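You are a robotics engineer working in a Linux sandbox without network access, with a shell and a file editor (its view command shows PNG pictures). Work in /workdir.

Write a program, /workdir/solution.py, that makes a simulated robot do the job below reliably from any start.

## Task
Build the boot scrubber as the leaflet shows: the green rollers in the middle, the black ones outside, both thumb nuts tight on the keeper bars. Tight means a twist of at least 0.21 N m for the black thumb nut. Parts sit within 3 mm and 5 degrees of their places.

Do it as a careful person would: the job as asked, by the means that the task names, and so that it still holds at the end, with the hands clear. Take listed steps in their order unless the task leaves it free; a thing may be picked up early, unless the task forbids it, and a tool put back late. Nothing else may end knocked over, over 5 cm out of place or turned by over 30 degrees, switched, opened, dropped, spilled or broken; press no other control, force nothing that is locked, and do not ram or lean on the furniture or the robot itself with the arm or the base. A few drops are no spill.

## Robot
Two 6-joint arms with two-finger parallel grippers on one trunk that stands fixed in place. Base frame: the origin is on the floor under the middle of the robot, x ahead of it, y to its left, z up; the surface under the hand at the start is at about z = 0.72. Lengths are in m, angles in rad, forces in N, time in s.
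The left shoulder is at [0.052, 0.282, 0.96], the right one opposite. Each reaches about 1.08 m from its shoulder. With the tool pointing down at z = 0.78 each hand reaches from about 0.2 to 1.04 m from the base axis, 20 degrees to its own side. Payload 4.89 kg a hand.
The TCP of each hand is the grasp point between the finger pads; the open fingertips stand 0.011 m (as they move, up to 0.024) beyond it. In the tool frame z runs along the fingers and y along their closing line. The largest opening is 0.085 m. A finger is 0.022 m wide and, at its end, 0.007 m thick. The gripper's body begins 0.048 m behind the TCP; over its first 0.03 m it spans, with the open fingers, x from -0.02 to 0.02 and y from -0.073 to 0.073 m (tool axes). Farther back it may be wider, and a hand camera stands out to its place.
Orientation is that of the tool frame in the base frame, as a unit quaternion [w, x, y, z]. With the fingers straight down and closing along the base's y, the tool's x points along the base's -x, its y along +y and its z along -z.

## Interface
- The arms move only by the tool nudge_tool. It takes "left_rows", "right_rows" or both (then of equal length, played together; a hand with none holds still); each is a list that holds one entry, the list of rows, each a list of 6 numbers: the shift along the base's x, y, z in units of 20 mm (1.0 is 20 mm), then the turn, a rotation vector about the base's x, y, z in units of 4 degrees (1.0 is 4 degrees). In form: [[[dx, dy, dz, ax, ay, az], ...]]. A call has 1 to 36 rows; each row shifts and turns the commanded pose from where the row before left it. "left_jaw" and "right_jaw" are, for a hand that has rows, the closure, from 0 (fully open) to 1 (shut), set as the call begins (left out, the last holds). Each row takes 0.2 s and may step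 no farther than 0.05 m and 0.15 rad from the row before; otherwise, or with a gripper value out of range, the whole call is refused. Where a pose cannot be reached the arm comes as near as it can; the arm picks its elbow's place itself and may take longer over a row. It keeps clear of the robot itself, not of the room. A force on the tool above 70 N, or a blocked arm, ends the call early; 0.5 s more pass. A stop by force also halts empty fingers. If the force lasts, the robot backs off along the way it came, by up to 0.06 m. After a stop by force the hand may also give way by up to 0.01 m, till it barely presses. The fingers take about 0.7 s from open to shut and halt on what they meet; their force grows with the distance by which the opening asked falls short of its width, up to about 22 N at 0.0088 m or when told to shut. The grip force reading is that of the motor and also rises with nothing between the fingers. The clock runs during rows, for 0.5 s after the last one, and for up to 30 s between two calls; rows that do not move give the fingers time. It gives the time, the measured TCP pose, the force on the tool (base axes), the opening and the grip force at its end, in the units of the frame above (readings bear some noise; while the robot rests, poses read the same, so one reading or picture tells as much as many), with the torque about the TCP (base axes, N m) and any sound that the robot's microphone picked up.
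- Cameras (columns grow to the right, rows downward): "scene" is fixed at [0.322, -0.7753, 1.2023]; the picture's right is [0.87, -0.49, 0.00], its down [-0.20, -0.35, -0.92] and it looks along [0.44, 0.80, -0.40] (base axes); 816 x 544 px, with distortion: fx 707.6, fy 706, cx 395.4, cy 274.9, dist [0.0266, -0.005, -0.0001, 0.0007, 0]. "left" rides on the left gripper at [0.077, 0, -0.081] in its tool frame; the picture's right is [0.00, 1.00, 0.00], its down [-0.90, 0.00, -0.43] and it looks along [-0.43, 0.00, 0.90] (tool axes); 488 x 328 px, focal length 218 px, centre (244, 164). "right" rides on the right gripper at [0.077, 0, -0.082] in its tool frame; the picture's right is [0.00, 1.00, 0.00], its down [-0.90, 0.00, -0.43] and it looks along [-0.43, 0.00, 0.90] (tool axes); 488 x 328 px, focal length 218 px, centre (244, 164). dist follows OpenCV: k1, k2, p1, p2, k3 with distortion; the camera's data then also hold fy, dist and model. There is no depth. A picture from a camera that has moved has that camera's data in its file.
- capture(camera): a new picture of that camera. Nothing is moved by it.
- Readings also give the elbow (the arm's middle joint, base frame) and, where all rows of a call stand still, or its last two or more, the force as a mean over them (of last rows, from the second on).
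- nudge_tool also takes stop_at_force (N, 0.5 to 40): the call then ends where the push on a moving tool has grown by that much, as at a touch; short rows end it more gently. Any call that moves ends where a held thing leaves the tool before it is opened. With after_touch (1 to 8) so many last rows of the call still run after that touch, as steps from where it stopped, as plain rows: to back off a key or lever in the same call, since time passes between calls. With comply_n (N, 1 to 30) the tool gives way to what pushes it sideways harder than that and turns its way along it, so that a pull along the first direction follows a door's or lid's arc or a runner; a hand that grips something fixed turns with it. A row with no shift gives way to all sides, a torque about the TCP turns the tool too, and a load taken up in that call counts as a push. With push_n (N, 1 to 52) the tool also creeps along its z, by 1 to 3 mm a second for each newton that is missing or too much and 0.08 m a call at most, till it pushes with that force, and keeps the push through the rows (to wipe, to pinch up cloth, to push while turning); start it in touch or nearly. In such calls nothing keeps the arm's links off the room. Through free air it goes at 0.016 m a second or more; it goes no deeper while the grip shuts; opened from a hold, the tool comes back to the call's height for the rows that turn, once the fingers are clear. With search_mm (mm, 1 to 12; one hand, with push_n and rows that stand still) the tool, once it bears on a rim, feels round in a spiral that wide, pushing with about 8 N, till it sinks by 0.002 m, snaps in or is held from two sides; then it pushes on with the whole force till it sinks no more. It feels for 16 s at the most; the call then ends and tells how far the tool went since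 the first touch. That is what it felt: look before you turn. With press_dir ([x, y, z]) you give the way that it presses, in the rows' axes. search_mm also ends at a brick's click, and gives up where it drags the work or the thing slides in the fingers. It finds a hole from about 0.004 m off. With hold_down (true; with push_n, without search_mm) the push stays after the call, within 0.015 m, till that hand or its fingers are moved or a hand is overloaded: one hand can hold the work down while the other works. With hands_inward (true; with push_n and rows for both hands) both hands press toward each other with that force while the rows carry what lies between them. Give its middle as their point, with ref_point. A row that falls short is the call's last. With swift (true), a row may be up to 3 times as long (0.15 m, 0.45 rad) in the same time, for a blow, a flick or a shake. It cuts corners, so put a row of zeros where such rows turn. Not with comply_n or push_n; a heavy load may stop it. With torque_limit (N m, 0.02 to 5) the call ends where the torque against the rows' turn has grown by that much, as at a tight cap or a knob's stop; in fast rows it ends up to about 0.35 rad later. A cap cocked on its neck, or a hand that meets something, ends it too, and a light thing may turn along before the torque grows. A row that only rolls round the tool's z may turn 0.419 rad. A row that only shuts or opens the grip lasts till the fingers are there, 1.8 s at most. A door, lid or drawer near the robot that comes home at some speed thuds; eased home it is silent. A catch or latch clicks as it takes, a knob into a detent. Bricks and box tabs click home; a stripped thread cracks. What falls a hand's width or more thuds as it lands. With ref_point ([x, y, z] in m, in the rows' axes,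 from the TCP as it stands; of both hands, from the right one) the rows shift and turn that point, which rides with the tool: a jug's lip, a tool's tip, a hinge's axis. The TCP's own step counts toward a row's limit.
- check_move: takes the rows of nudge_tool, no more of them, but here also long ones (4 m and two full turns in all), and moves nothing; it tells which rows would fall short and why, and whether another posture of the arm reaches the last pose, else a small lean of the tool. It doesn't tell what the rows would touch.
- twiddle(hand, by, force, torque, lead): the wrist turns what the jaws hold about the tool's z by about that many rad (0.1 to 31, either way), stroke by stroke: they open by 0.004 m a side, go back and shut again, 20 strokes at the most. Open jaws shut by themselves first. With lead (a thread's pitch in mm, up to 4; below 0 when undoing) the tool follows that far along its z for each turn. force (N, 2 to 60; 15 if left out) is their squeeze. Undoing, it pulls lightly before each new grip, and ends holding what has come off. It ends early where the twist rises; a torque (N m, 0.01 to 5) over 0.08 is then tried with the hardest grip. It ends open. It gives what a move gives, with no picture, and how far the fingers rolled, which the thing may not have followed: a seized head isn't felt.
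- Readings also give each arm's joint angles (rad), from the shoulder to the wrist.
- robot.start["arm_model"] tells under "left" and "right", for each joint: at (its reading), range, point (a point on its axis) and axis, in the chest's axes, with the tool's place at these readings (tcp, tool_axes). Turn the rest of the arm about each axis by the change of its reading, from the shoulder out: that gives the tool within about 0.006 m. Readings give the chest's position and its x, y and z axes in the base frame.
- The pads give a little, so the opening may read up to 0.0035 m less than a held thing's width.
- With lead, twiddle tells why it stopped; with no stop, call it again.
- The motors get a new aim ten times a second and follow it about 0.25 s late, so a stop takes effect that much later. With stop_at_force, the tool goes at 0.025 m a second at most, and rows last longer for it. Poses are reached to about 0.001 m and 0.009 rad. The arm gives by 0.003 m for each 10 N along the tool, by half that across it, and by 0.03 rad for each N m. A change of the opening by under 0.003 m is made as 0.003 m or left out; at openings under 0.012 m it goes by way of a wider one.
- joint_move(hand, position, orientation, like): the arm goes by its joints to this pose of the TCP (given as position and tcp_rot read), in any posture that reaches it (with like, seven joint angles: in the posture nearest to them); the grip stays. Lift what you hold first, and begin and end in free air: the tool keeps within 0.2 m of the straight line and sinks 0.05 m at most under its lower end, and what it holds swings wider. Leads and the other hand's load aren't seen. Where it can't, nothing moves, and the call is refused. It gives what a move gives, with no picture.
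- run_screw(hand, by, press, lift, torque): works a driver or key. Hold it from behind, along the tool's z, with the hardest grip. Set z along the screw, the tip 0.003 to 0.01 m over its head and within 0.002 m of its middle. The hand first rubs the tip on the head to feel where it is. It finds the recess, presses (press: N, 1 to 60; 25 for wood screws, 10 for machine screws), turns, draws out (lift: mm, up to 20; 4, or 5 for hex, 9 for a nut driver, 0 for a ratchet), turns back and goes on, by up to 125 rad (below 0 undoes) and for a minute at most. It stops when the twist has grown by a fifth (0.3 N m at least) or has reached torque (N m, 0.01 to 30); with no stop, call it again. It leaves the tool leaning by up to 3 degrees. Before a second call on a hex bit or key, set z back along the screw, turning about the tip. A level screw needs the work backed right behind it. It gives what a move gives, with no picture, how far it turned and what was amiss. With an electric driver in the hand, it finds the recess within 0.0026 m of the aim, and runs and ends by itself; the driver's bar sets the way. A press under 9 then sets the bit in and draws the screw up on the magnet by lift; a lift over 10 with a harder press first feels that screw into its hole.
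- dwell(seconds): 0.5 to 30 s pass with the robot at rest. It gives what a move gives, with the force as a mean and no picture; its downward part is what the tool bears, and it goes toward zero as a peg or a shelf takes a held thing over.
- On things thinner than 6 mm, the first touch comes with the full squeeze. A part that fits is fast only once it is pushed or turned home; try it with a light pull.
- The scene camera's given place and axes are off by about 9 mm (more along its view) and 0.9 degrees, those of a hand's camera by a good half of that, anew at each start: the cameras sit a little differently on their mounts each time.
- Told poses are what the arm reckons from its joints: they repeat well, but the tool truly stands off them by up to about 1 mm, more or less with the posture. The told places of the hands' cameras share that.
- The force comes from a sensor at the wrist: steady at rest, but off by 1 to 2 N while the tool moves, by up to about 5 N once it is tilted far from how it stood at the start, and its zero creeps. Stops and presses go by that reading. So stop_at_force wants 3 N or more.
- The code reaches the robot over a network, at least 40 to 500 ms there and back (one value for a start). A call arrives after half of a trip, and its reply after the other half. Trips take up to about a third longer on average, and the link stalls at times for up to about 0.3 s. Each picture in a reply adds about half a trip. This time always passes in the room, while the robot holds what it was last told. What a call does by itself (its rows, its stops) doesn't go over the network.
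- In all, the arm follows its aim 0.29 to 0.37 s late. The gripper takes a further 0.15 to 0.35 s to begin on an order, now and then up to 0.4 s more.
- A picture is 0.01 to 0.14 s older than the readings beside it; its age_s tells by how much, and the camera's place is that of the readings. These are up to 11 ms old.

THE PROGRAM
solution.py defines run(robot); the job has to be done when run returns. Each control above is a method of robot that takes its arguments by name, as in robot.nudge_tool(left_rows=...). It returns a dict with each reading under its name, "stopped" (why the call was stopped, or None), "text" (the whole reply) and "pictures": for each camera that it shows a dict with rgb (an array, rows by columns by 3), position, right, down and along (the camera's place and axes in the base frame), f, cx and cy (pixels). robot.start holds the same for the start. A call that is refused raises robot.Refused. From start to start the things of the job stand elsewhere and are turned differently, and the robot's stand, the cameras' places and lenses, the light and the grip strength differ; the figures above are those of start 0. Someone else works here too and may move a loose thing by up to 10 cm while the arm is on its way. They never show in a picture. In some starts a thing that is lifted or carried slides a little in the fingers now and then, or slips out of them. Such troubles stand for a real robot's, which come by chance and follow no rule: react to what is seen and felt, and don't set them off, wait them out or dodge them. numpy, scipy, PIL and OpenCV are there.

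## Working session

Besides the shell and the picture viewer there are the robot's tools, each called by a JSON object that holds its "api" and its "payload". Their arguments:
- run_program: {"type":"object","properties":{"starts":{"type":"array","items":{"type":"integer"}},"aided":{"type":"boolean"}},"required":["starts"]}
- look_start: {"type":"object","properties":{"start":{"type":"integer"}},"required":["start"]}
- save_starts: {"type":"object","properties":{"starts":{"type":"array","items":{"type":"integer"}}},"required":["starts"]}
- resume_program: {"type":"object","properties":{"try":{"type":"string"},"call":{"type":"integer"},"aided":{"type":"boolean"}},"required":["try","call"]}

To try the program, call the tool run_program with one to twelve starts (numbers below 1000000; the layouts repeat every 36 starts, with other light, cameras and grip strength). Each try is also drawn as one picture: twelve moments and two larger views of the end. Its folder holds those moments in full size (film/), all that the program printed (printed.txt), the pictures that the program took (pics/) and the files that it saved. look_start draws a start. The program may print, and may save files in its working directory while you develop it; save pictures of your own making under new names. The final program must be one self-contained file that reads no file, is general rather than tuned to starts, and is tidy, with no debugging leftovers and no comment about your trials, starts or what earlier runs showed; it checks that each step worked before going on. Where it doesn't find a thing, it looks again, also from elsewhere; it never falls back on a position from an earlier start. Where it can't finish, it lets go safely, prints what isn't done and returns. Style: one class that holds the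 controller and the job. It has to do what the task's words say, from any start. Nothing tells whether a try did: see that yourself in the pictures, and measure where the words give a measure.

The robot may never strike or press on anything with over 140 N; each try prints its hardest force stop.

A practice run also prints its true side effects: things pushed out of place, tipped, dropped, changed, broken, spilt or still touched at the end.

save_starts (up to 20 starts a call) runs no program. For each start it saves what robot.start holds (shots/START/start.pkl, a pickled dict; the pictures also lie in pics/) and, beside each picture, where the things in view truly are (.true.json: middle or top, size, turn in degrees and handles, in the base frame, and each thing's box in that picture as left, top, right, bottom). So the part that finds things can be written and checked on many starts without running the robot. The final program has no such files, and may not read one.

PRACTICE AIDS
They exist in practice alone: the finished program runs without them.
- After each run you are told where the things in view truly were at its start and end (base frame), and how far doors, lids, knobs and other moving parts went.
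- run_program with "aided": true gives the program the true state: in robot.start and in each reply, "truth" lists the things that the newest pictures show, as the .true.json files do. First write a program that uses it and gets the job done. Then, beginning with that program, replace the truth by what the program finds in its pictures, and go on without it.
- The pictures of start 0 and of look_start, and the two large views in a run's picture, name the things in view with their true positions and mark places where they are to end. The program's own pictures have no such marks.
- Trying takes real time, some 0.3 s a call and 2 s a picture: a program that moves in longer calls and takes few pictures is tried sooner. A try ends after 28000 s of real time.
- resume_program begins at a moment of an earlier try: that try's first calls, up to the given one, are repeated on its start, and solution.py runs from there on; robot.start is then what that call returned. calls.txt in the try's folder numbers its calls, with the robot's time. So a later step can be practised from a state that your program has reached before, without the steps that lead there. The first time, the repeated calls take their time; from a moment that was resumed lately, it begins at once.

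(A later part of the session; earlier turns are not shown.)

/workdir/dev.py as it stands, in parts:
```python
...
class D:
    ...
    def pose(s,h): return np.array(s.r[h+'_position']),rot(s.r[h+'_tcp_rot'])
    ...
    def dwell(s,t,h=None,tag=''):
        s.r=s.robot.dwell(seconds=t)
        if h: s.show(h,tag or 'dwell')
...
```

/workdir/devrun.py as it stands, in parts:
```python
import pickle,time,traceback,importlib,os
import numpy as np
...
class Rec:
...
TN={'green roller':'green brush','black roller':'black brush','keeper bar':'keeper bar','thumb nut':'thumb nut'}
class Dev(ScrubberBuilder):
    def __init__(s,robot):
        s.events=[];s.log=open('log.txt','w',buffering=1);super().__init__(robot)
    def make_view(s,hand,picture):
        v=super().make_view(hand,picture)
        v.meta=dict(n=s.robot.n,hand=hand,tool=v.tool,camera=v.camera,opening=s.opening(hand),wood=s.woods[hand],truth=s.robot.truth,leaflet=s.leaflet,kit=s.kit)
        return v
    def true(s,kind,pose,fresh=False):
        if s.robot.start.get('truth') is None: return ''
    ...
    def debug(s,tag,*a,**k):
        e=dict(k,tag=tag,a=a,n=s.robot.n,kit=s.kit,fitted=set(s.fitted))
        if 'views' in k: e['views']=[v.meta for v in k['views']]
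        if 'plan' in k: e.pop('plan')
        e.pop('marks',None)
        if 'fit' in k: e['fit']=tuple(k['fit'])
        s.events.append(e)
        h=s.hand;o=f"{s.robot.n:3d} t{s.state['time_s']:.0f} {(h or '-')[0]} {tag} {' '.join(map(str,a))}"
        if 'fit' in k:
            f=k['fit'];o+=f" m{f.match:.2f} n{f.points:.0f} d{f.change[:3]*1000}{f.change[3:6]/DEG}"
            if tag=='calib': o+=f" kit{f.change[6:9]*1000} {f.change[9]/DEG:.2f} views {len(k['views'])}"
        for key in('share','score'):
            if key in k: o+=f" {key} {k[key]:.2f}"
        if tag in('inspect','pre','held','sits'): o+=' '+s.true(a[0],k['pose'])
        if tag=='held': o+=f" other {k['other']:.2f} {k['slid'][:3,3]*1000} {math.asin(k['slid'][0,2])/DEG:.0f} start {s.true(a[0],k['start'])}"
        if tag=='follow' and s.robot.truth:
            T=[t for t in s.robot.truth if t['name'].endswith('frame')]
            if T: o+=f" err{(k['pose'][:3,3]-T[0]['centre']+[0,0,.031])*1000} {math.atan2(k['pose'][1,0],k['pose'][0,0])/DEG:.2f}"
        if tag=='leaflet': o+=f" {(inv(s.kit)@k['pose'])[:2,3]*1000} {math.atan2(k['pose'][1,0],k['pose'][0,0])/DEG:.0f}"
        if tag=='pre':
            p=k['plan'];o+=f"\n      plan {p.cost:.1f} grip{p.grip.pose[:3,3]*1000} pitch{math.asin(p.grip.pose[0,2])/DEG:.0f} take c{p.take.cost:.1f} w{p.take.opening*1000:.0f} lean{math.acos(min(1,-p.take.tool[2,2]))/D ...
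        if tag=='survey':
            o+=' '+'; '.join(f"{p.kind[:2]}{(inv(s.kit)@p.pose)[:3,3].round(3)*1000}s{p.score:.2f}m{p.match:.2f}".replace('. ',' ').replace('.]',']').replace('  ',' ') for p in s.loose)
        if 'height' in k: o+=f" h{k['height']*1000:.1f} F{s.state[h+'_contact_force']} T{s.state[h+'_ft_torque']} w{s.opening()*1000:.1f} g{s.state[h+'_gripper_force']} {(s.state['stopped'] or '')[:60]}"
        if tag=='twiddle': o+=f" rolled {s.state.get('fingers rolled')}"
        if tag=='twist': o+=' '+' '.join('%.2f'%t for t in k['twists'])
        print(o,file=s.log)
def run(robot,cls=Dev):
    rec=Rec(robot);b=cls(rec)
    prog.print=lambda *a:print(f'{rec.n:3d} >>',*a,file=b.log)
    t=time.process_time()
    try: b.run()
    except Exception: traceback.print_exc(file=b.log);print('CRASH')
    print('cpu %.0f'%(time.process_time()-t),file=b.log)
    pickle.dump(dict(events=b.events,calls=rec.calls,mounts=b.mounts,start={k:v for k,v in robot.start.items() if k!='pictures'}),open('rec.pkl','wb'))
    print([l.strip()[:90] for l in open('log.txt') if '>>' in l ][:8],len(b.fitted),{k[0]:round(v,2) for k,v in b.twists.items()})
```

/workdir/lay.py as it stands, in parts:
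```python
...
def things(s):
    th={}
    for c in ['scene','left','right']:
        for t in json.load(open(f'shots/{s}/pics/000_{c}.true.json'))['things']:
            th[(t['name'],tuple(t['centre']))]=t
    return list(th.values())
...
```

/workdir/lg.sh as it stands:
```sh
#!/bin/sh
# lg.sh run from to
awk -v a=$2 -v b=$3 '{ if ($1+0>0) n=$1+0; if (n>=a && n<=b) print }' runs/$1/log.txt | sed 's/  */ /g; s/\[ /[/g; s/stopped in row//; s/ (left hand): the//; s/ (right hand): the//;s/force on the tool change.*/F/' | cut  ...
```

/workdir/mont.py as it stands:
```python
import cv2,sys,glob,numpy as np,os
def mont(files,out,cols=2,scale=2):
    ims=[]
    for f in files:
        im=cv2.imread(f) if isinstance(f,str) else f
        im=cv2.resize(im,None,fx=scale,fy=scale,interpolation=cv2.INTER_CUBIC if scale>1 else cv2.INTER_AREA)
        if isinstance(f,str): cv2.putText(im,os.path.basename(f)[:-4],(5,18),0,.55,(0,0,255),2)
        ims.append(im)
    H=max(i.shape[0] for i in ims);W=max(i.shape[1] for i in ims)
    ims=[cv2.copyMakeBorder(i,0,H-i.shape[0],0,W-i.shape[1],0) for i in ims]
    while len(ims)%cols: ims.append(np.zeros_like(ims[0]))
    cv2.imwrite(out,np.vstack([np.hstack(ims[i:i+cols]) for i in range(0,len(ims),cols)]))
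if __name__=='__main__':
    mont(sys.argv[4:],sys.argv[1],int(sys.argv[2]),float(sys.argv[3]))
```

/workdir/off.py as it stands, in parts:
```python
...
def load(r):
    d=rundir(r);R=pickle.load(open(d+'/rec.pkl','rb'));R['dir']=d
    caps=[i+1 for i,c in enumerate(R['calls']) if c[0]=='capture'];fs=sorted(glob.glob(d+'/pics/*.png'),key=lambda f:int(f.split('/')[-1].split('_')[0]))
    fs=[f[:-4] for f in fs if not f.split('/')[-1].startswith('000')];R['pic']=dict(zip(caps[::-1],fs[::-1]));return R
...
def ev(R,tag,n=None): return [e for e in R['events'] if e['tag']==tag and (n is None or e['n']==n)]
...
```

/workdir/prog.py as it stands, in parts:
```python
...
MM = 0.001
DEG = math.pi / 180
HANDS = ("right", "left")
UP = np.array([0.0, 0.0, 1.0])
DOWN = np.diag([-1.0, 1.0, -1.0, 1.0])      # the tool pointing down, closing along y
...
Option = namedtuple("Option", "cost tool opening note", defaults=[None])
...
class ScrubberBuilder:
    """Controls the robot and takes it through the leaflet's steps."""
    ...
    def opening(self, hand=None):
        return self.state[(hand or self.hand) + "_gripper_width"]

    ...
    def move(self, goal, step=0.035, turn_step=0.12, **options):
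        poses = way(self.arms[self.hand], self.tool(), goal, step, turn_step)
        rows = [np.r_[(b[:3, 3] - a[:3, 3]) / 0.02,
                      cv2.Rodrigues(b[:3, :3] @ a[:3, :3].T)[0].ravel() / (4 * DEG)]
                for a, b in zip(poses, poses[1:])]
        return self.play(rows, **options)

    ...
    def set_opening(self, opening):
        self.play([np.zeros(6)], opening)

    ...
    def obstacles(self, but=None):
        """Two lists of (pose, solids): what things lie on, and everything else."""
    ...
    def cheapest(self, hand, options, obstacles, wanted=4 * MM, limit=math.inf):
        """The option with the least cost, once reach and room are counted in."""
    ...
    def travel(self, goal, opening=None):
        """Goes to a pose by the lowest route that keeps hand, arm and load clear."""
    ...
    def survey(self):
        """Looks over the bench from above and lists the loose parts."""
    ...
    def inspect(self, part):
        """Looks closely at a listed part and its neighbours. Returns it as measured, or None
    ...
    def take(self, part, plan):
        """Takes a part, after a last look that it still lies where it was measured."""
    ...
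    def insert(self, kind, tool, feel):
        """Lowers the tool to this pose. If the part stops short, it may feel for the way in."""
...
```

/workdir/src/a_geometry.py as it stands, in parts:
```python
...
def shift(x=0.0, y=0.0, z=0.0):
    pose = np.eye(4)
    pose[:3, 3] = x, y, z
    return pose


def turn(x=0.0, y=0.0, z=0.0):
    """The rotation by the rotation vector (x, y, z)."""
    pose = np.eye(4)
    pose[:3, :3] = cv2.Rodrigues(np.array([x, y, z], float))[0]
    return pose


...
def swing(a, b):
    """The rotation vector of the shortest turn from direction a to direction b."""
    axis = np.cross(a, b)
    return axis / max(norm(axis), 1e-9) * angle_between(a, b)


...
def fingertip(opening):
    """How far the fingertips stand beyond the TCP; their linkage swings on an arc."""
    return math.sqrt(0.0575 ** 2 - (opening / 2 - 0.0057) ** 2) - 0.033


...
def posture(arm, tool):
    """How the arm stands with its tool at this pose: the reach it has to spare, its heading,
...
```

{"api": "run_program", "payload": {"starts": [2,14,23,31,34,16], "aided": true}}

```text
start 2: the program ran to its end; ended at 1770 s after 840 calls; force stops 0; side effects: none; picture: runs/015_start2/film.png
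truly, at the start (base frame, m): black brush roller middle [0.873, 0.156, 0.754], turned 0.0 degrees; green brush roller middle [1.035, 0.073, 0.738], turned -89.0 degrees; green brush roller middle [0.873, -0.176, 0.754], turned 0.0 degrees; black brush roller middle [0.873, -0.238, 0.754], turned 0.0 degrees; yellow keeper bar middle [0.79, 0.303, 0.738], turned -76.0 degrees; yellow keeper bar middle [0.873, -0.3, 0.738], turned -90.0 degrees; black thumb nut middle [0.938, 0.364, 0.74], turned 180.0 degrees; black thumb nut middle [0.908, -0.381, 0.74], turned -88.0 degrees; boot scrubber frame middle [0.873, -0.01, 0.763], turned -90.0 degrees; boot scrubber kit board middle [0.863, -0.01, 0.739], turned -90.0 degrees; blue work t-shirt middle [0.955, 0.502, 0.774], its own corners (two of the hem, then the upper outer ends) [[0.994, 0.581, 0.722], [0.953, 0.537, 0.721], [0.901, 0.586, 0.746], [0.937, 0.58, 0.721]], the middle of its top edge [0.947, 0.486, 0.813], 10% lying open
truly, at the end (base frame, m): black brush roller middle [0.873, 0.156, 0.754], turned 0.0 degrees; green brush roller middle [1.035, 0.073, 0.738], turned -89.0 degrees; green brush roller middle [0.901, -0.01, 0.763], turned -90.0 degrees; black brush roller middle [0.873, -0.238, 0.754], turned 0.0 degrees; yellow keeper bar middle [0.79, 0.303, 0.738], turned -76.0 degrees; yellow keeper bar middle [0.873, -0.3, 0.738], turned -90.0 degrees; black thumb nut middle [0.938, 0.364, 0.74], turned 180.0 degrees; black thumb nut middle [0.908, -0.381, 0.74], turned -88.0 degrees
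['99 >> Trying again: no grip reaches the green roller.', '129 >> Trying again: no grip reaches the green roller.', '151 >> Trying again: no hand can look at the green roller.', '180 >> Trying again: no grip reaches the green roller.', '202 >> Trying again: no hand can look at the green roller.', '223 >> Trying again: no hand can look at the green roller.', '252 >> Trying again: no grip reaches the green roller.', '274 >> Trying again: no hand can look at the green roller.'] 1 {}

start 14: the program ran to its end; ended at 1168 s after 402 calls; force stops 0; side effects: none; picture: runs/015_start14/film.png
truly, at the start (base frame, m): black brush roller middle [0.773, 0.106, 0.754], turned 0.0 degrees; green brush roller middle [0.773, 0.168, 0.754], turned 0.0 degrees; green brush roller middle [0.773, -0.226, 0.754], turned 0.0 degrees; black brush roller middle [0.932, -0.234, 0.738], turned -94.0 degrees; yellow keeper bar middle [0.773, 0.23, 0.738], turned -90.0 degrees; yellow keeper bar middle [0.773, -0.35, 0.738], turned -90.0 degrees; black thumb nut middle [0.924, 0.111, 0.728], turned -98.0 degrees; black thumb nut middle [0.762, -0.449, 0.73], turned -167.0 degrees; blue work t-shirt middle [0.855, 0.452, 0.774], its own corners (two of the hem, then the upper outer ends) [[0.894, 0.531, 0.722], [0.853, 0.487, 0.721], [0.801, 0.536, 0.746], [0.837, 0.53, 0.721]], the middle of its top edge [0.847, 0.436, 0.813], 10% lying open; boot scrubber frame middle [0.773, -0.06, 0.763], turned -90.0 degrees; boot scrubber kit board middle [0.763, -0.06, 0.739], turned -90.0 degrees
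truly, at the end (base frame, m): black brush roller middle [0.689, -0.061, 0.763], turned 90.0 degrees; green brush roller middle [0.8, -0.061, 0.763], turned -90.0 degrees; green brush roller middle [0.744, -0.061, 0.763], turned 90.0 degrees; black brush roller middle [0.857, -0.061, 0.763], turned -90.0 degrees; yellow keeper bar middle [0.772, 0.039, 0.774], turned -90.0 degrees; yellow keeper bar middle [0.773, -0.161, 0.774], turned -90.0 degrees; black thumb nut middle [0.773, 0.04, 0.788], turned -141.0 degrees; black thumb nut middle [0.773, -0.16, 0.788], turned -90.0 degrees
['346 >> A thumb nut was laid handier.', '402 >> Built; both thumb nuts bore 0.28 N m.'] 8 {'l': 0.28, 'r': 0.28}

start 23: the program ran to its end; ended at 5 s after 2 calls; force stops 0; side effects: none; picture: runs/015_start23/film.png
truly, at the start (base frame, m): black brush roller middle [0.472, 0.551, 0.754], turned 45.0 degrees; green brush roller middle [0.428, 0.595, 0.754], turned 45.0 degrees; green brush roller middle [0.706, 0.316, 0.754], turned 45.0 degrees; black brush roller middle [0.75, 0.272, 0.754], turned 45.0 degrees; yellow keeper bar middle [0.303, 0.589, 0.738], turned -47.0 degrees; yellow keeper bar middle [0.794, 0.228, 0.738], turned -45.0 degrees; black thumb nut middle [0.463, 0.767, 0.73], turned 139.0 degrees; black thumb nut middle [0.911, 0.247, 0.74], turned -132.0 degrees; boot scrubber frame middle [0.589, 0.433, 0.763], turned -45.0 degrees; boot scrubber kit board middle [0.582, 0.426, 0.739], turned -45.0 degrees
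truly, at the end (base frame, m): black brush roller middle [0.472, 0.551, 0.754], turned 45.0 degrees; green brush roller middle [0.428, 0.595, 0.754], turned 45.0 degrees; green brush roller middle [0.706, 0.316, 0.754], turned 45.0 degrees; black brush roller middle [0.75, 0.272, 0.754], turned 45.0 degrees; yellow keeper bar middle [0.303, 0.589, 0.738], turned -47.0 degrees; yellow keeper bar middle [0.794, 0.228, 0.738], turned -45.0 degrees; black thumb nut middle [0.463, 0.767, 0.73], turned 139.0 degrees; black thumb nut middle [0.911, 0.247, 0.74], turned -132.0 degrees; boot scrubber frame middle [0.589, 0.433, 0.763], turned -45.0 degrees; boot scrubber kit board middle [0.582, 0.426, 0.739], turned -45.0 degrees; boot scrubber leaflet middle [0.809, 0.638, 0.853], turned -50.0 degrees
['2 >> Stopped: the right hand did not arrive: None.', '2 >> Not done: the far green roller is not in its place.', '2 >> Not done: the near green roller is not in its place.', '2 >> Not done: the far black roller is not in its place.', '2 >> Not done: the near black roller is not in its place.', '2 >> Not done: the right keeper bar is not in its place.', '2 >> Not done: the left keeper bar is not in its place.', '2 >> Not done: the right thumb nut is not in its place.'] 0 {}

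start 31: the program ran to its end; ended at 1706 s after 954 calls; force stops 0; side effects: none; picture: runs/015_start31/film.png
truly, at the start (base frame, m): black brush roller middle [0.823, 0.156, 0.754], turned 0.0 degrees; green brush roller middle [0.865, 0.258, 0.75], turned 14.0 degrees; green brush roller middle [0.823, -0.176, 0.754], turned 0.0 degrees; black brush roller middle [0.823, -0.238, 0.754], turned 0.0 degrees; yellow keeper bar middle [0.988, 0.071, 0.73], turned -5.0 degrees; yellow keeper bar middle [0.823, -0.3, 0.738], turned -90.0 degrees; black thumb nut middle [0.938, 0.331, 0.74], turned 89.0 degrees; black thumb nut middle [0.844, -0.37, 0.74], turned 69.0 degrees; blue work t-shirt middle [0.905, 0.502, 0.774], its own corners (two of the hem, then the upper outer ends) [[0.944, 0.581, 0.722], [0.903, 0.537, 0.721], [0.851, 0.586, 0.746], [0.887, 0.58, 0.721]], the middle of its top edge [0.897, 0.486, 0.813], 10% lying open; boot scrubber frame middle [0.823, -0.01, 0.763], turned -90.0 degrees; boot scrubber kit board middle [0.813, -0.01, 0.739], turned -90.0 degrees
truly, at the end (base frame, m): black brush roller middle [0.908, -0.01, 0.763], turned -90.0 degrees; green brush roller middle [0.851, -0.01, 0.763], turned -90.0 degrees; green brush roller middle [0.795, -0.011, 0.763], turned 90.0 degrees; black brush roller middle [0.738, -0.009, 0.763], turned 90.0 degrees; yellow keeper bar middle [0.988, 0.071, 0.73], turned -5.0 degrees; yellow keeper bar middle [0.823, -0.111, 0.774], turned -90.0 degrees; black thumb nut middle [0.938, 0.331, 0.74], turned 89.0 degrees; black thumb nut middle [0.844, -0.37, 0.74], turned 69.0 degrees
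['218 >> Trying again: no grip reaches the keeper bar.', '252 >> Trying again: the fingers met something on their way to the keeper bar.', '290 >> Trying again: the keeper bar slipped out of the fingers.', '354 >> Trying again: no grip reaches the keeper bar.', '382 >> Trying again: no grip reaches the keeper bar.', '411 >> Trying again: no grip reaches the keeper bar.', '439 >> Trying again: no grip reaches the keeper bar.', '468 >> Trying again: no grip reaches the keeper bar.'] 5 {}

start 34: the program ran to its end; ended at 1102 s after 386 calls; force stops 0; side effects: none; picture: runs/015_start34/film.png
truly, at the start (base frame, m): black brush roller middle [0.823, 0.106, 0.754], turned 0.0 degrees; green brush roller middle [0.823, 0.168, 0.754], turned 0.0 degrees; green brush roller middle [0.823, -0.226, 0.754], turned 0.0 degrees; black brush roller middle [1.009, -0.336, 0.738], turned -87.0 degrees; yellow keeper bar middle [0.823, 0.23, 0.738], turned -90.0 degrees; yellow keeper bar middle [0.823, -0.35, 0.738], turned -90.0 degrees; black thumb nut middle [0.803, 0.294, 0.74], turned 29.0 degrees; black thumb nut middle [0.903, -0.469, 0.728], turned -162.0 degrees; boot scrubber frame middle [0.823, -0.06, 0.763], turned -90.0 degrees; boot scrubber kit board middle [0.813, -0.06, 0.739], turned -90.0 degrees; blue work t-shirt middle [0.905, 0.452, 0.774], its own corners (two of the hem, then the upper outer ends) [[0.944, 0.531, 0.722], [0.903, 0.487, 0.721], [0.851, 0.536, 0.746], [0.887, 0.53, 0.721]], the middle of its top edge [0.897, 0.436, 0.813], 10% lying open
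truly, at the end (base frame, m): black brush roller middle [0.738, -0.061, 0.763], turned -90.0 degrees; green brush roller middle [0.851, -0.06, 0.763], turned -90.0 degrees; green brush roller middle [0.795, -0.061, 0.763], turned 90.0 degrees; black brush roller middle [0.906, -0.06, 0.763], turned -90.0 degrees; yellow keeper bar middle [0.823, 0.04, 0.774], turned -90.0 degrees; yellow keeper bar middle [0.823, -0.16, 0.774], turned -90.0 degrees; black thumb nut middle [0.823, 0.04, 0.788], turned -14.0 degrees; black thumb nut middle [0.823, -0.16, 0.788], turned -130.0 degrees
['386 >> Built; both thumb nuts bore 0.28 N m.'] 8 {'l': 0.28, 'r': 0.28}

start 16: the program ran to its end; ended at 1025 s after 378 calls; force stops 0; side effects: none; picture: runs/015_start16/film.png
truly, at the start (base frame, m): black brush roller middle [0.723, 0.206, 0.754], turned 0.0 degrees; green brush roller middle [0.723, 0.268, 0.754], turned 0.0 degrees; green brush roller middle [0.723, -0.126, 0.754], turned 0.0 degrees; black brush roller middle [0.827, -0.382, 0.738], turned 171.0 degrees; yellow keeper bar middle [0.723, 0.33, 0.738], turned -90.0 degrees; yellow keeper bar middle [0.723, -0.25, 0.738], turned -90.0 degrees; black thumb nut middle [0.764, 0.414, 0.74], turned -34.0 degrees; black thumb nut middle [0.799, -0.307, 0.74], turned -48.0 degrees; boot scrubber frame middle [0.723, 0.04, 0.763], turned -90.0 degrees; boot scrubber kit board middle [0.713, 0.04, 0.739], turned -90.0 degrees; blue work t-shirt middle [0.805, 0.552, 0.774], its own corners (two of the hem, then the upper outer ends) [[0.844, 0.631, 0.722], [0.803, 0.588, 0.721], [0.751, 0.636, 0.746], [0.787, 0.63, 0.721]], the middle of its top edge [0.797, 0.536, 0.813], 10%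 lying open
truly, at the end (base frame, m): black brush roller middle [0.807, 0.04, 0.763], turned -90.0 degrees; green brush roller middle [0.751, 0.04, 0.763], turned -90.0 degrees; green brush roller middle [0.694, 0.04, 0.763], turned -90.0 degrees; black brush roller middle [0.639, 0.04, 0.763], turned -90.0 degrees; yellow keeper bar middle [0.723, 0.14, 0.774], turned -90.0 degrees; yellow keeper bar middle [0.722, -0.06, 0.774], turned -90.0 degrees; black thumb nut middle [0.723, 0.14, 0.788], turned -130.0 degrees; black thumb nut middle [0.723, -0.06, 0.788], turned -69.0 degrees
['378 >> Built; both thumb nuts bore 0.28 N m.'] 8 {'l': 0.28, 'r': 0.28}
```

```bash
cd /workdir; python3 sm.py 015_start14 015_start34 015_start16; echo; sh lg.sh 015_start2 1 152 330 | grep -v "follow\|sits\|entry\|seated"; echo;  sh lg.sh 015_start31 55 57 400; sh lg.sh 015_start31 205 382 260| grep -v "follow\|sits\|entry\|seated"
```

```text
== runs/015_start14
346 >> A thumb nut was laid handier.
== runs/015_start34
115 t224 r insert green roller h-1.7 F[-0.5, -0.3, 2.4] T[0.03, -0.07, -0.03] w36.3 g37.0
plan 5.6 grip[-36. 0. 12.1] pitch0 take c1.5 w53 lean12 put c3.3 w42 lean0 far black roller
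178 t350 l held black roller m0.46 n77 d[0.5 0.1 -0. ][-0. 0.1 0.1] err[0.4 -0.9 3.4] dyaw 0.0 other 0.63 [4.7 0.1 -2. ] 6 start err[0.3 -0.4 3.4] dyaw -0.0
184 t360 l insert black roller h3.3 F[0.0, 0.2, 1.5] T[-0.22, 0.03, 0.01] w36.3 g37.7   12   
194 t375 l insert black roller h3.8 F[1.0, -0.3, 1.0] T[0.04, 0.03, -0.03] w36.3 g37.6   12   
195 t380 l search black roller h-1.3 F[1.1, 0.7, 1.5] T[-0.08, 0.07, -0.02] w36.3 g37.6   2 (left hand): it sank and bears again, or is
238 t469 l follow m0.89 n431 d[-0.3 0.4 0.2][0. 0. 0.1] err[-0.6 0. 1.8] 0.04
294 t589 l follow m0.70 n14 d[0. -0.1 0. ][0. 0. -0.] err[-0.6 -0.1 1.8] 0.03
== runs/015_start16
264 t494 l follow m0.86 n335 d[0.1 0.2 -0.1][0. 0. -0.1] err[0.7 1.9 0.7] 0.07
302 t558 l follow m0.88 n281 d[0.1 0.2 -0.1][0. 0. -0.1] err[0.7 1.9 0.6] 0.01
321 t755 l follow m0.87 n283 d[-0.2 0.2 0.3][0. 0. -0.] err[0.6 2. 0.9] -0.02

 22 t43 r calib right m0.40 n776 d[-2.9 6.2 9.9][-0.4 0. -0.1] kit[7.5 1.6 1.1] 1.39 views 7
 44 t88 l calib left m0.94 n762 d[0.9 3. 1.4][0.6 -0.7 -0. ] kit[8.1 0.3 0.1] 1.80 views 7
 56 t107 l leaflet score 1.33 [256. 58.] -2
 56 t107 l survey gr[1 -166 22]s1.09m0.80; gr[161 83 8]s1.07m0.76; bl[-1 166 23]s1.02m0.88; bl[1 -228 20]s0.96m0.76; ke[0 -289 6]s1.30m0.74; ke[-83 313 6]s1.18m0.83; th[65 374 10]s0.89m0.93
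 62 t120 l inspect green roller m0.76 n139 d[0.3 0. -0.1][-1.2 0.1 -0. ] share 0.80 err[-0.2 0.4 -0.4] dyaw -0.1
 65 t129 l pre green roller m0.70 n77 d[0.7 -0.3 0.1][0. 0. 0.1] share 0.91 err[0.6 0.1 -0.3] dyaw -0.0
 plan 8.0 grip[-26.1 0. 11.3] pitch20 take c2.5 w53 lean21 put c2.5 w46 lean20 far green roller
 74 t148 l held green roller m0.73 n115 d[-0.6 0.4 0.1][0. 0. -0.3] err[0.7 -0.8 0.1] dyaw 0.0 other 0.72 [-0.6 0.3 0.2] 0 start err[0.3 -1.4 -0.1] dyaw 0.3
 80 t159 l insert green roller h-0.1 F[0.5, 0.6, 0.7] T[-0.05, -0.07, 0.09] w37.2 g25.4  13 F
 99 t201 l inspect green roller m0.67 n126 d[-0.2 0.1 -0.2][16.3 0.1 -0.1] share 0.84 err[-0.2 -0.8 0.1] dyaw -0.1
 99 >> Trying again: no grip reaches the green roller.
121 t244 l survey gr[161 83 7]s1.08m0.77; bl[2 -228 20]s1.04m0.74; bl[-0 166 22]s1.02m0.87; ke[0 -289 7]s1.31m0.75; ke[-83 313 5]s1.18m0.84; th[65 375 10]s0.92m0.96; th[36 -371 10]s0.66m0.99
129 t266 l inspect green roller m0.68 n129 d[-1. 0.7 1.7][-1.9 -2.1 0.7] share 0.85 err[-0.1 -0.6 0.1] dyaw -0.2
129 >> Trying again: no grip reaches the green roller.
151 t310 l survey gr[162 83 6]s1.09m0.79; bl[2 -228 20]s1.03m0.76; bl[-1 166 23]s1.00m0.86; ke[0 -289 7]s1.31m0.74; ke[-83 313 6]s1.18m0.84; th[65 374 10]s0.90m0.96; th[36 -371 10]s0.66m0.99
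151 >> Trying again: no hand can look at the green roller.

 57 t90 r leaflet score 1.60 [234. 22.] 7
 57 t90 r survey gr[42 268 18]s1.20m0.89; gr[0 -165 22]s0.95m0.83; bl[0 166 22]s0.91m0.84; bl[0 -227 22]s0.79m0.88; ke[0 -289 5]s1.17m0.92; ke[162 82 -1]s1.11m0.72; th[115 342 10]s0.83m0.99
218 t392 r inspect keeper bar m0.91 n326 d[0. 0.4 -1.2][6.9 -0. -0. ] share 0.77 err[-0.8 0.5 1.2] dyaw -0.2 tilt 90/90
218 >> Trying again: no grip reaches the keeper bar.
240 t429 l survey ke[-0 -290 5]s1.16m0.91; ke[162 81 -1]s0.98m0.68; th[115 341 10]s1.05m0.99; th[21 -360 11]s0.65m0.99
247 t448 r inspect keeper bar m0.82 n378 d[-0. -0.7 -0. ][-10.8 0. -0. ] share 0.87 err[0. -1.1 -0.7] dyaw -0.1 tilt 0/0
250 t455 r pre keeper bar m0.98 n204 d[0.2 0.6 0. ][0. -0. 0.1] share 0.91 err[0.2 -0.5 -0.6] dyaw -0.0 tilt 0/0
 plan 0.6 grip[0. 0. 20.8] pitch0 take c0.0 w36 lean0 put c0.6 w29 lean0 right keeper bar
252 >> Trying again: the fingers met something on their way to the keeper bar.
275 t496 l survey ke[-46 -271 5]s1.15m0.94; ke[162 81 -1]s0.98m0.68; th[115 341 10]s1.06m0.99; th[21 -361 10]s0.65m0.99
282 t514 r inspect keeper bar m0.86 n377 d[0. -0.6 0.1][-8.2 0.1 0. ] share 0.86 err[0.1 0. -0.6] dyaw -0.0 tilt 0/0
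285 t521 r pre keeper bar m0.98 n203 d[0.1 0.2 0. ][-0. 0. 0.] share 0.91 err[0.2 0.3 -0.6] dyaw -0.0 tilt 0/0
 plan 0.6 grip[0. 0. 20.8] pitch0 take c0.0 w36 lean0 put c0.6 w29 lean0 right keeper bar
290 >> Trying again: the keeper bar slipped out of the fingers.
313 t565 l survey ke[163 81 -1]s0.96m0.67; ke[-36 -165 32]s1.02m0.49; th[116 342 9]s1.04m1.00; th[21 -361 11]s0.73m0.99
320 t583 r inspect keeper bar m0.84 n359 d[-0.1 0.7 0.6][11.6 -0.3 -0.2] share 0.83 err[0.1 -0.5 -1.1] dyaw -0.5 tilt 9/9
323 t590 r pre keeper bar m0.98 n203 d[-0.3 -0.1 0.4][-0. 0.1 0. ] share 0.88 err[0.5 -0.4 -0.8] dyaw -0.4 tilt 9/9
 plan 0.5 grip[0. 0. 20.8] pitch0 take c0.2 w36 lean9 put c0.3 w29 lean0 right keeper bar
330 t600 r held keeper bar m0.89 n104 d[-0.8 0.1 -0.2][0. -0.2 -0.1] err[0.2 -0.1 -0.4] dyaw -0.4 tilt 0/1 other 0.90 [-0.8 0. -0.2] -0 start err[1. -0.1 -0.2] dyaw -0.3 tilt 0/1
336 t611 r insert keeper bar h-0.6 F[-1.1, 0.4, 4.5] T[-0.13, 0.17, 0.03] w20.0 g40.0 
354 t648 r inspect keeper bar m0.91 n332 d[0.1 0.3 -1.2][6.8 0.1 0.3] share 0.75 err[-1. 0.8 1.7] dyaw -0.2 tilt 90/90
354 >> Trying again: no grip reaches the keeper bar.
376 t684 l survey ke[162 81 -1]s0.98m0.70; th[116 342 9]s1.07m0.99; th[21 -361 10]s0.76m0.99
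382 t691 l inspect keeper bar m0.67 n377 d[-1.8 -1.2 2.6][1.2 3.6 1.4] share 0.71 err[4.6 0.3 -1.7] dyaw -0.1 tilt 47/90
382 >> Trying again: no grip reaches the keeper bar.
```

```bash
cd /workdir && cat lay.py | head -30; python3 - <<'EOF'
import json
from lay import things
print(things(31))
EOF
```

```text
import json,pickle,sys
import numpy as np
def things(s):
    th={}
    for c in ['scene','left','right']:
        for t in json.load(open(f'shots/{s}/pics/000_{c}.true.json'))['things']:
            th[(t['name'],tuple(t['centre']))]=t
    return list(th.values())
if __name__=='__main__':
  for s in range(36):
    th=things(s)
    fr=[t for t in th if t['name'].endswith('frame')]
    bl=[t for t in th if t['name']=='black brush roller']
    if fr: f=np.array(fr[0]['centre']); fy=fr[0]['yaw']
    else:
        f=np.mean([t['centre'] for t in bl],0)+[0,0.031,0]; fy=None
    out=f'{s:2d} F({f[0]:.3f},{f[1]:.3f},{fy})'
    for t in sorted(th,key=lambda t:(t['name'],t['centre'][1])):
        n=t['name']; r=np.array(t['centre'])-f
        k={'black brush roller':'K','green brush roller':'G','yellow keeper bar':'B','black thumb nut':'N','boot scrubber leaflet':'L'}.get(n)
        if k is None:
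            if n not in('boot scrubber frame','boot scrubber kit board','blue work t-shirt'): out+=' ?'+n
            continue
        if k in 'KGB' and abs(r[0])<0.002 and min(abs(abs(r[1])-v) for v in (.166,.228,.29))<.002: continue
        out+=f" {k}({r[0]*1000:.0f},{r[1]*1000:.0f},z{t['centre'][2]*1000-720:.0f}"+(f",y{t['yaw']:.0f}" if k!='N' else '')+(f",T{t['tilt']}" if t['tilt'] and k!='G' else '')+')'
    print(out, len(th))
[{'name': 'black brush roller', 'centre': [0.823, 0.156, 0.754], 'size': [0.22, 0.037, 0.037], 'yaw': 0.0, 'tilt': 0, 'foot_top_z': [0.735, 0.772], 'box': [396, 141, 440, 231]}, {'name': 'green brush roller', 'centre': [0.865, 0.258, 0.75], 'size': [0.22, 0.037, 0.037], 'yaw': 14.0, 'tilt': 0, 'foot_top_z': [0.732, 0.769], 'box': [439, 161, 473, 242]}, {'name': 'green brush roller', 'centre': [0.823, -0.176, 0.754], 'size': [0.22, 0.037, 0.037], 'yaw': 0.0, 'tilt': 0, 'foot_top_z': [0.735, 0.772], 'box': [251, 142, 271, 232]}, {'name': 'black brush roller', 'centre': [0.823, -0.238, 0.754], 'size': [0.22, 0.037, 0.037], 'yaw': 0.0, 'tilt': 0, 'foot_top_z': [0.735, 0.772], 'box': [221, 142, 241, 232]}, {'name': 'yellow keeper bar', 'centre': [0.988, 0.071, 0.73], 'size': [0.02, 0.22, 0.012], 'yaw': -5.0, 'tilt': 90, 'foot_top_z': [0.72, 0.74], 'box': [311, 233, 400, 247]}, {'name': 'yellow keeper bar', 'centre': [0.823, -0.3, 0.738], 'size': [0.02, 0.22, 0.012], 'yaw': -90.0, 'tilt': 0, 'foot_top_z': [0.732, 0.744], 'box': [193, 139, 212, 228]}, {'name': 'black thumb nut', 'centre': [0.938, 0.331, 0.74], 'size': [0.028, 0.028, 0.016], 'yaw': 89.0, 'tilt': 0, 'foot_top_z': [0.732, 0.748], 'box': [462, 222, 478, 234]}, {'name': 'black thumb nut', 'centre': [0.844, -0.37, 0.74], 'size': [0.028, 0.028, 0.016], 'yaw': 69.0, 'tilt': 0, 'foot_top_z':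 [0.732, 0.748], 'box': [165, 190, 179, 203]}, {'name': 'blue work t-shirt', 'centre': [0.905, 0.502, 0.774], 'corners': [[0.983, 0.436, 0.85], [1.023, 0.578, 0.728], [0.803, 0.575, 0.722], [0.801, 0.453, 0.734]], 'top_z': 0.87, 'own_corners': [[0.944, 0.581, 0.722], [0.903, 0.537, 0.721], [0.851, 0.586, 0.746], [0.887, 0.58, 0.721]], 'lies_open': 0.1, 'neck': [0.897, 0.486, 0.813]}, {'name': 'boot scrubber frame', 'centre': [0.823, -0.01, 0.763], 'size': [0.22, 0.22, 0.062], 'yaw': -90.0, 'tilt': 0, 'foot_top_z': [0.732, 0.794], 'box': [282, 138, 411, 234]}, {'name': 'boot scrubber kit board', 'centre': [0.813, -0.01, 0.739], 'size': [0.75, 0.29, 0.038], 'yaw': -90.0, 'tilt': 0, 'foot_top_z': [0.72, 0.758], 'box': [153, 114, 488, 233]}]
```

```bash
cd /workdir && cat > pl.py <<'EOF'
from off import *
def builder(R,e,hands=HANDS):
    s=int(R['dir'].split('start')[-1])%36
    b=ScrubberBuilder(SimpleNamespace(start=pickle.load(open(f'shots/{s}/start.pkl','rb'))))
    b.kit=e['kit'];b.kits={h:e['kit'] for h in hands};b.mounts=R['mounts'];b.fitted=set(e['fitted']);b.hand=hands[0]
    b.leaflet=e['views'][0]['leaflet'];return b
def show(p):
    if p.cost==math.inf: return 'none'
    return f"{p.hand} {p.cost:.1f} grip{p.grip.pose[:3,3]*1000} w{p.grip.width*1000:.0f} pitch{math.asin(p.grip.pose[0,2])/DEG:.0f} take c{p.take.cost:.1f} w{p.take.opening*1000:.0f} z{p.take.tool[:3,2]/DEG} put c{p.put.cost:.1f} w{p.put.opening*1000:.0f} lean{math.acos(min(1,-p.put.tool[2,2]))/DEG:.0f} {p.put.note[1]}"
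EOF
cat > t5.py <<'EOF'
from pl import *
R=load('015_start2');e=ev(R,'inspect',99)[0];b=builder(R,e)
print(vars(b.arms['left']))
for hand in HANDS:
  for tcp in((1.035,.073,.75),(1.035,.13,.75),(1.035,.0,.75),(.988,.071,.757),(.988,.15,.757),(.957,-.01,.775)):
    out=[]
    for lx,ly in((0,0),(10,0),(20,0),(30,0),(0,20),(0,35),(0,50),(10,35)):
        sg=-1 if hand=='left' else 1
        z=np.array([math.tan(lx*DEG),sg*math.tan(ly*DEG),-1]);z/=norm(z)
        tool=shift(*tcp)@turn(*swing(-UP,z))@turn(z=math.pi/2)@DOWN
        out.append(posture(b.arms[hand],tool).spare*1000)
    print(hand,tcp,np.array(out))
EOF
python3 t5.py
```

```text
{'shoulder': array([0.1, 0.4, 1. ]), 'offset': np.float64(-0.13406800999999996), 'upper': np.float64(0.4250221875777171), 'fore': np.float64(0.39197541783988016), 'link': np.float64(0.09998644410282026), 'hand': np.float64(0.24207584718480113)}
right (1.035, 0.073, 0.75) [-167.6 -130.9  -98.7  -72.8 -132.5 -112.9 -101.4  -85.4]
right (1.035, 0.13, 0.75) [-194.7 -158.8 -127.5 -102.2 -156.3 -134.6 -122.  -108.2]
right (1.035, 0.0, 0.75) [-136.4  -98.6  -65.4  -38.7 -106.   -89.4  -79.8  -60.3]
right (0.988, 0.071, 0.757) [-124.9  -88.3  -56.3  -30.5  -88.3  -67.7  -55.5  -40.3]
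right (0.988, 0.15, 0.757) [-164.4 -129.2  -98.3  -73.5 -123.2  -99.7  -86.   -74. ]
right (0.957, -0.01, 0.775) [-61.7 -23.6  10.   37.3 -29.1 -10.8   0.6  18.8]
left (1.035, 0.073, 0.75) [-109.7  -70.8  -36.7   -9.1  -84.3  -71.1  -64.   -40.4]
left (1.035, 0.13, 0.75) [-91.8 -52.2 -17.5  10.6 -70.8 -60.5 -55.9 -28.5]
left (1.035, 0.0, 0.75) [-136.6  -98.7  -65.6  -38.8 -106.2  -89.6  -79.9  -60.4]
left (0.988, 0.071, 0.757) [-66.1 -27.3   6.8  34.3 -39.3 -25.2 -17.3   5.6]
left (0.988, 0.15, 0.757) [-40.9  -1.   34.   62.4 -20.4 -10.5  -6.3  22. ]
left (0.957, -0.01, 0.775) [-70.4 -32.7   0.6  27.7 -36.4 -17.1  -5.1  12. ]
```

```bash
cd /workdir && grep -h " held .*roller" runs/015_*/log.txt | sed 's/  */ /g; s/\[ /[/g' | sed 's/.*held \(.\).* m\(....\) n.*other \(.*\) start err\(.*\)/\1 \2 o\3 \4/' | tr '\n' '|'; python3 - <<'EOF'
s=open('/workdir/devrun.py').read()
s=s.replace("        s.events.append(e)\n","        e['snap']=copy.deepcopy({k:getattr(s,k) for k in SNAP if hasattr(s,k)})\n        s.events.append(e)\n")
s=s.replace("import pickle,","import copy,pickle,")
s=s.replace("class Dev(","SNAP='mounts woods kit kits hand held loose leaflet cloth fitted twists'.split()\nclass Dev(")
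s=s.replace('''def run(robot,cls=Dev):
    rec=Rec(robot);b=cls(rec)
''','''def run(robot,cls=Dev,resume=None,action=None):
    rec=Rec(robot)
    if resume:
        r,n=resume;R=pickle.load(open(f'/workdir/runs/{r}/rec.pkl','rb'));st=robot.start
        rec.start=dict(R['start'],pictures=pickle.load(open(f'/workdir/shots/{int(r.split("start")[1])%36}/start.pkl','rb'))['pictures'])
        b=cls(rec);b.told_mounts=R.get('told',b.told_mounts)
        e=[e for e in R['events'] if e['n']<=n][-1]
        for k,v in e.get('snap',dict(mounts=R['mounts'],kit=e['kit'],fitted=e['fitted'])).items(): setattr(b,k,v)
        b.state=rec.dwell(seconds=.5);rec.start['truth']=st.get('truth',[]) if R['start'].get('truth') is not None else None
        if action: b.run=lambda:action(b)
        else: b.set_up=lambda:None
    else: b=cls(rec)
''')
s=s.replace("mounts=b.mounts,start={k:v for k,v in robot.start.items()","mounts=b.mounts,told=b.told_mounts,start={k:v for k,v in rec.start.items()")
s=s.replace("if '>>' in l ][:8]","if '>>' in l and 'Not done' not in l][:6]")
open('/workdir/devrun.py','w').write(s)
EOF
grep -n "'>>'" devrun.py | cut -c1-200
cat > exp1.py <<'EOF'
from devrun import *
def action(b):
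    b.kits={'left':b.kit};b.hand='left';b.survey()
    part=[p for p in b.loose if p.kind=='green roller'][0];part=b.inspect(part)
    P=part.pose if part.pose[1,0]>0 else part.pose@turn(z=math.pi)
    def show(tag):
        b.robot.capture(camera='left');t=[t for t in b.robot.truth if 'green' in t['name'] and t['centre'][0]>.93]
        print(tag,b.tool()[:3,3].round(4).tolist(),b.opening(),b.state['left_contact_force'],b.state['left_ft_torque'],[(x['centre'],x['yaw'],x['foot_top_z']) for x in t],file=b.log)
    opts=[Option(0,P@turn(x=r*DEG)@shift(x=.101)@turn(y=p*DEG)@shift(z=fingertip(.007)-.006)@turn(z=f)@DOWN,.016) for r in(-32,-28,-24,24,28,32) for f in(0,math.pi) for p in (0,)]
    o=b.cheapest('left',opts,b.obstacles(part));print(o.cost,o.tool,file=b.log)
    b.travel(o.tool@shift(z=-.05),.016);b.move(o.tool,step=4*MM,stop_at_force=6);show('down')
    b.set_opening(0);show('shut')
    b.move(shift(-.012,0,.04)@b.tool(),step=5*MM,stop_at_force=15);show('up')
    b.state=b.robot.dwell(seconds=10);show('10s')
    b.move(shift(-.01,.01,.04)@b.tool(),step=5*MM,stop_at_force=15);show('up')
    b.state=b.robot.dwell(seconds=10);show('10s')
    b.robot.capture(camera='scene')
def run(robot):
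    import devrun
    devrun.run(robot,resume=('015_start2',99),action=action)
EOF
cat > solution.py <<'EOF'
import sys; sys.path.insert(0,'/workdir')
import exp1
def run(robot): exp1.run(robot)
EOF
```

```text
g 0.71 o0.72 [-0.3 -0.3 -0. ] -0 [-0.3 -1.8 2. ] dyaw 0.0|g 0.84 o0.84 [0.3 0.1 0.6] 0 [-0.1 -0.1 -0.1] dyaw -0.5|b 0.82 o0.82 [-0.1 -0. 0.1] -0 [0.4 -0.3 0. ] dyaw 0.0|b 0.88 o0.88 [0.2 0.1 0.3] -0 [0. -0.3 -0.4] dyaw 0.4|g 0.67 o0.68 [-0.3 0.7 0.5] 0 [0.7 0.6 0.1] dyaw 0.4|g 0.70 o0.70 [0.4 0.6 0.1] -0 [0.3 1.4 0.2] dyaw 0.6|b 0.79 o0.79 [-0.1 0.7 0. ] -0 [0.1 0.8 0.9] dyaw -0.1|b 0.77 o0.80 [1.3 0.4 2.4] -6 [-0.7 0.1 1.7] dyaw 0.9|g 0.73 o0.72 [-0.6 0.3 0.2] 0 [0.3 -1.4 -0.1] dyaw 0.3|g 0.72 o0.72 [0.1 0.1 0. ] -0 [0.3 -0.5 0.7] dyaw -0.2|g 0.78 o0.78 [0.7 0. 0.2] 0 [-0.3 0.2 1.5] dyaw 0.1|b 0.83 o0.84 [1.9 -0. 4. ] -6 [0.4 -0. -0.4] dyaw -0.8|b 0.84 o0.85 [1.4 0. 4.1] -6 [0.1 -1. 0.2] dyaw 0.2|b 0.79 o0.80 [-0.2 0. 0.4] 0 [-0.2 0.7 -0.1] dyaw 0.0|g 0.79 o0.80 [0.2 -0. 0.6] 0 [-0. -0. 1.4] dyaw -0.3|g 0.75 o0.81 [1.1 -0.2 2.4] -6 [0.2 1.7 -0.9] dyaw -0.1|b 0.71 o0.75 [-0. 0. -0.3] -0 [0.4 1.2 2.2] dyaw -0.2|b 0.46 o0.63 [4.7 0.1 -2. ] 6 [0.3 -0.4 3.4] dyaw -0.0|b 0.70 o0.72 [0.7 -0.1 0.6] 0 [-0.3 0.2 0.6] dyaw -0.2|82:    print([l.strip()[:90] for l in open('log.txt') if '>>' in l and 'Not done' not in l][:6],len(b.fitted),{k[0]:round(v,2) for k,v in b.twists.items()})
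```

{"api": "resume_program", "payload": {"try": "015_start2", "call": 98, "aided": true}}

```text
start 2: the program ran to its end; ended at 291 s after 37 calls; force stops 0; side effects: boot roller1 is still touched; picture: runs/016_start2/film.png
truly, at the start (base frame, m): black brush roller middle [0.873, 0.156, 0.754], turned 0.0 degrees; green brush roller middle [1.035, 0.073, 0.738], turned -89.0 degrees; green brush roller middle [0.873, -0.176, 0.754], turned 0.0 degrees; black brush roller middle [0.873, -0.238, 0.754], turned 0.0 degrees; yellow keeper bar middle [0.79, 0.303, 0.738], turned -76.0 degrees; yellow keeper bar middle [0.873, -0.3, 0.738], turned -90.0 degrees; black thumb nut middle [0.938, 0.364, 0.74], turned 180.0 degrees; black thumb nut middle [0.908, -0.381, 0.74], turned -88.0 degrees; boot scrubber frame middle [0.873, -0.01, 0.763], turned -90.0 degrees; boot scrubber kit board middle [0.863, -0.01, 0.739], turned -90.0 degrees; blue work t-shirt middle [0.955, 0.502, 0.774], its own corners (two of the hem, then the upper outer ends) [[0.994, 0.581, 0.722], [0.953, 0.537, 0.721], [0.901, 0.586, 0.746], [0.937, 0.58, 0.721]], the middle of its top edge [0.947, 0.486, 0.813], 10% lying open
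truly, at the end (base frame, m): black brush roller middle [0.873, 0.156, 0.754], turned 0.0 degrees; green brush roller middle [1.013, 0.082, 0.817], turned -90.0 degrees; green brush roller middle [0.901, -0.01, 0.763], turned -90.0 degrees; black brush roller middle [0.873, -0.238, 0.754], turned 0.0 degrees; yellow keeper bar middle [0.79, 0.303, 0.738], turned -76.0 degrees; yellow keeper bar middle [0.873, -0.3, 0.738], turned -90.0 degrees; black thumb nut middle [0.938, 0.364, 0.74], turned 180.0 degrees; black thumb nut middle [0.908, -0.381, 0.74], turned -88.0 degrees; boot scrubber leaflet middle [1.213, 0.047, 0.853], turned -90.0 degrees; boot scrubber frame middle [0.873, -0.01, 0.763], turned -90.0 degrees; boot scrubber kit board middle [0.863, -0.01, 0.739], turned -90.0 degrees; blue work t-shirt middle [0.955, 0.502, 0.774], its own corners (two of the hem, then the upper outer ends) [[0.994, 0.581, 0.722], [0.953, 0.537, 0.721], [0.901, 0.586, 0.746], [0.937, 0.58, 0.721]], the middle of its top edge [0.947, 0.486, 0.813], 10% lying open
[] 1 {}
```

```bash
cd /workdir && tail -12 runs/016_start2/log.txt | cut -c1-250; python3 mont.py view/a.png 2 1 $(ls runs/016_start2/pics/*left.png | tail -1) $(ls runs/016_start2/pics/*scene.png | tail -1)
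```

```text
 21 t244 l inspect green roller m0.66 n126 d[-0.2 -0.1 -0.3][11.2  0.1 -0.1] share 0.85 err[-0.1 -0.8  0.1] dyaw -0.2
8.59579428920463 [[-0.   0.9  0.4  1. ]
 [ 1.   0.   0.   0.2]
 [ 0.   0.4 -0.9  0.8]
 [ 0.   0.   0.   1. ]]
down [1.026, 0.1722, 0.7555] 0.0156 [-0.4, -0.3, 0.0] [0.03, -0.01, 0.03] [([1.035, 0.073, 0.738], -89.0, [0.713, 0.763])]
shut [1.0261, 0.1721, 0.7556] 0.0076 [-0.5, -0.2, 0.0] [0.0, -0.04, 0.05] [([1.035, 0.073, 0.738], -90.0, [0.713, 0.763])]
up [1.0141, 0.1725, 0.795] 0.0076 [-0.1, 0.0, -0.6] [0.04, -0.01, 0.0] [([1.023, 0.073, 0.778], -90.0, [0.753, 0.803])]
10s [1.0141, 0.1724, 0.7954] 0.0076 [-0.2, -0.2, -0.6] [0.08, -0.04, 0.01] [([1.023, 0.073, 0.778], -90.0, [0.752, 0.803])]
up [1.0045, 0.1822, 0.8349] 0.0076 [-0.2, -0.6, -0.8] [0.1, -0.01, 0.04] [([1.013, 0.082, 0.817], -90.0, [0.792, 0.843])]
10s [1.0044, 0.1821, 0.8347] 0.0076 [-0.6, -0.6, -0.6] [0.09, -0.06, 0.04] [([1.013, 0.082, 0.817], -90.0, [0.791, 0.843])]
cpu 6
```

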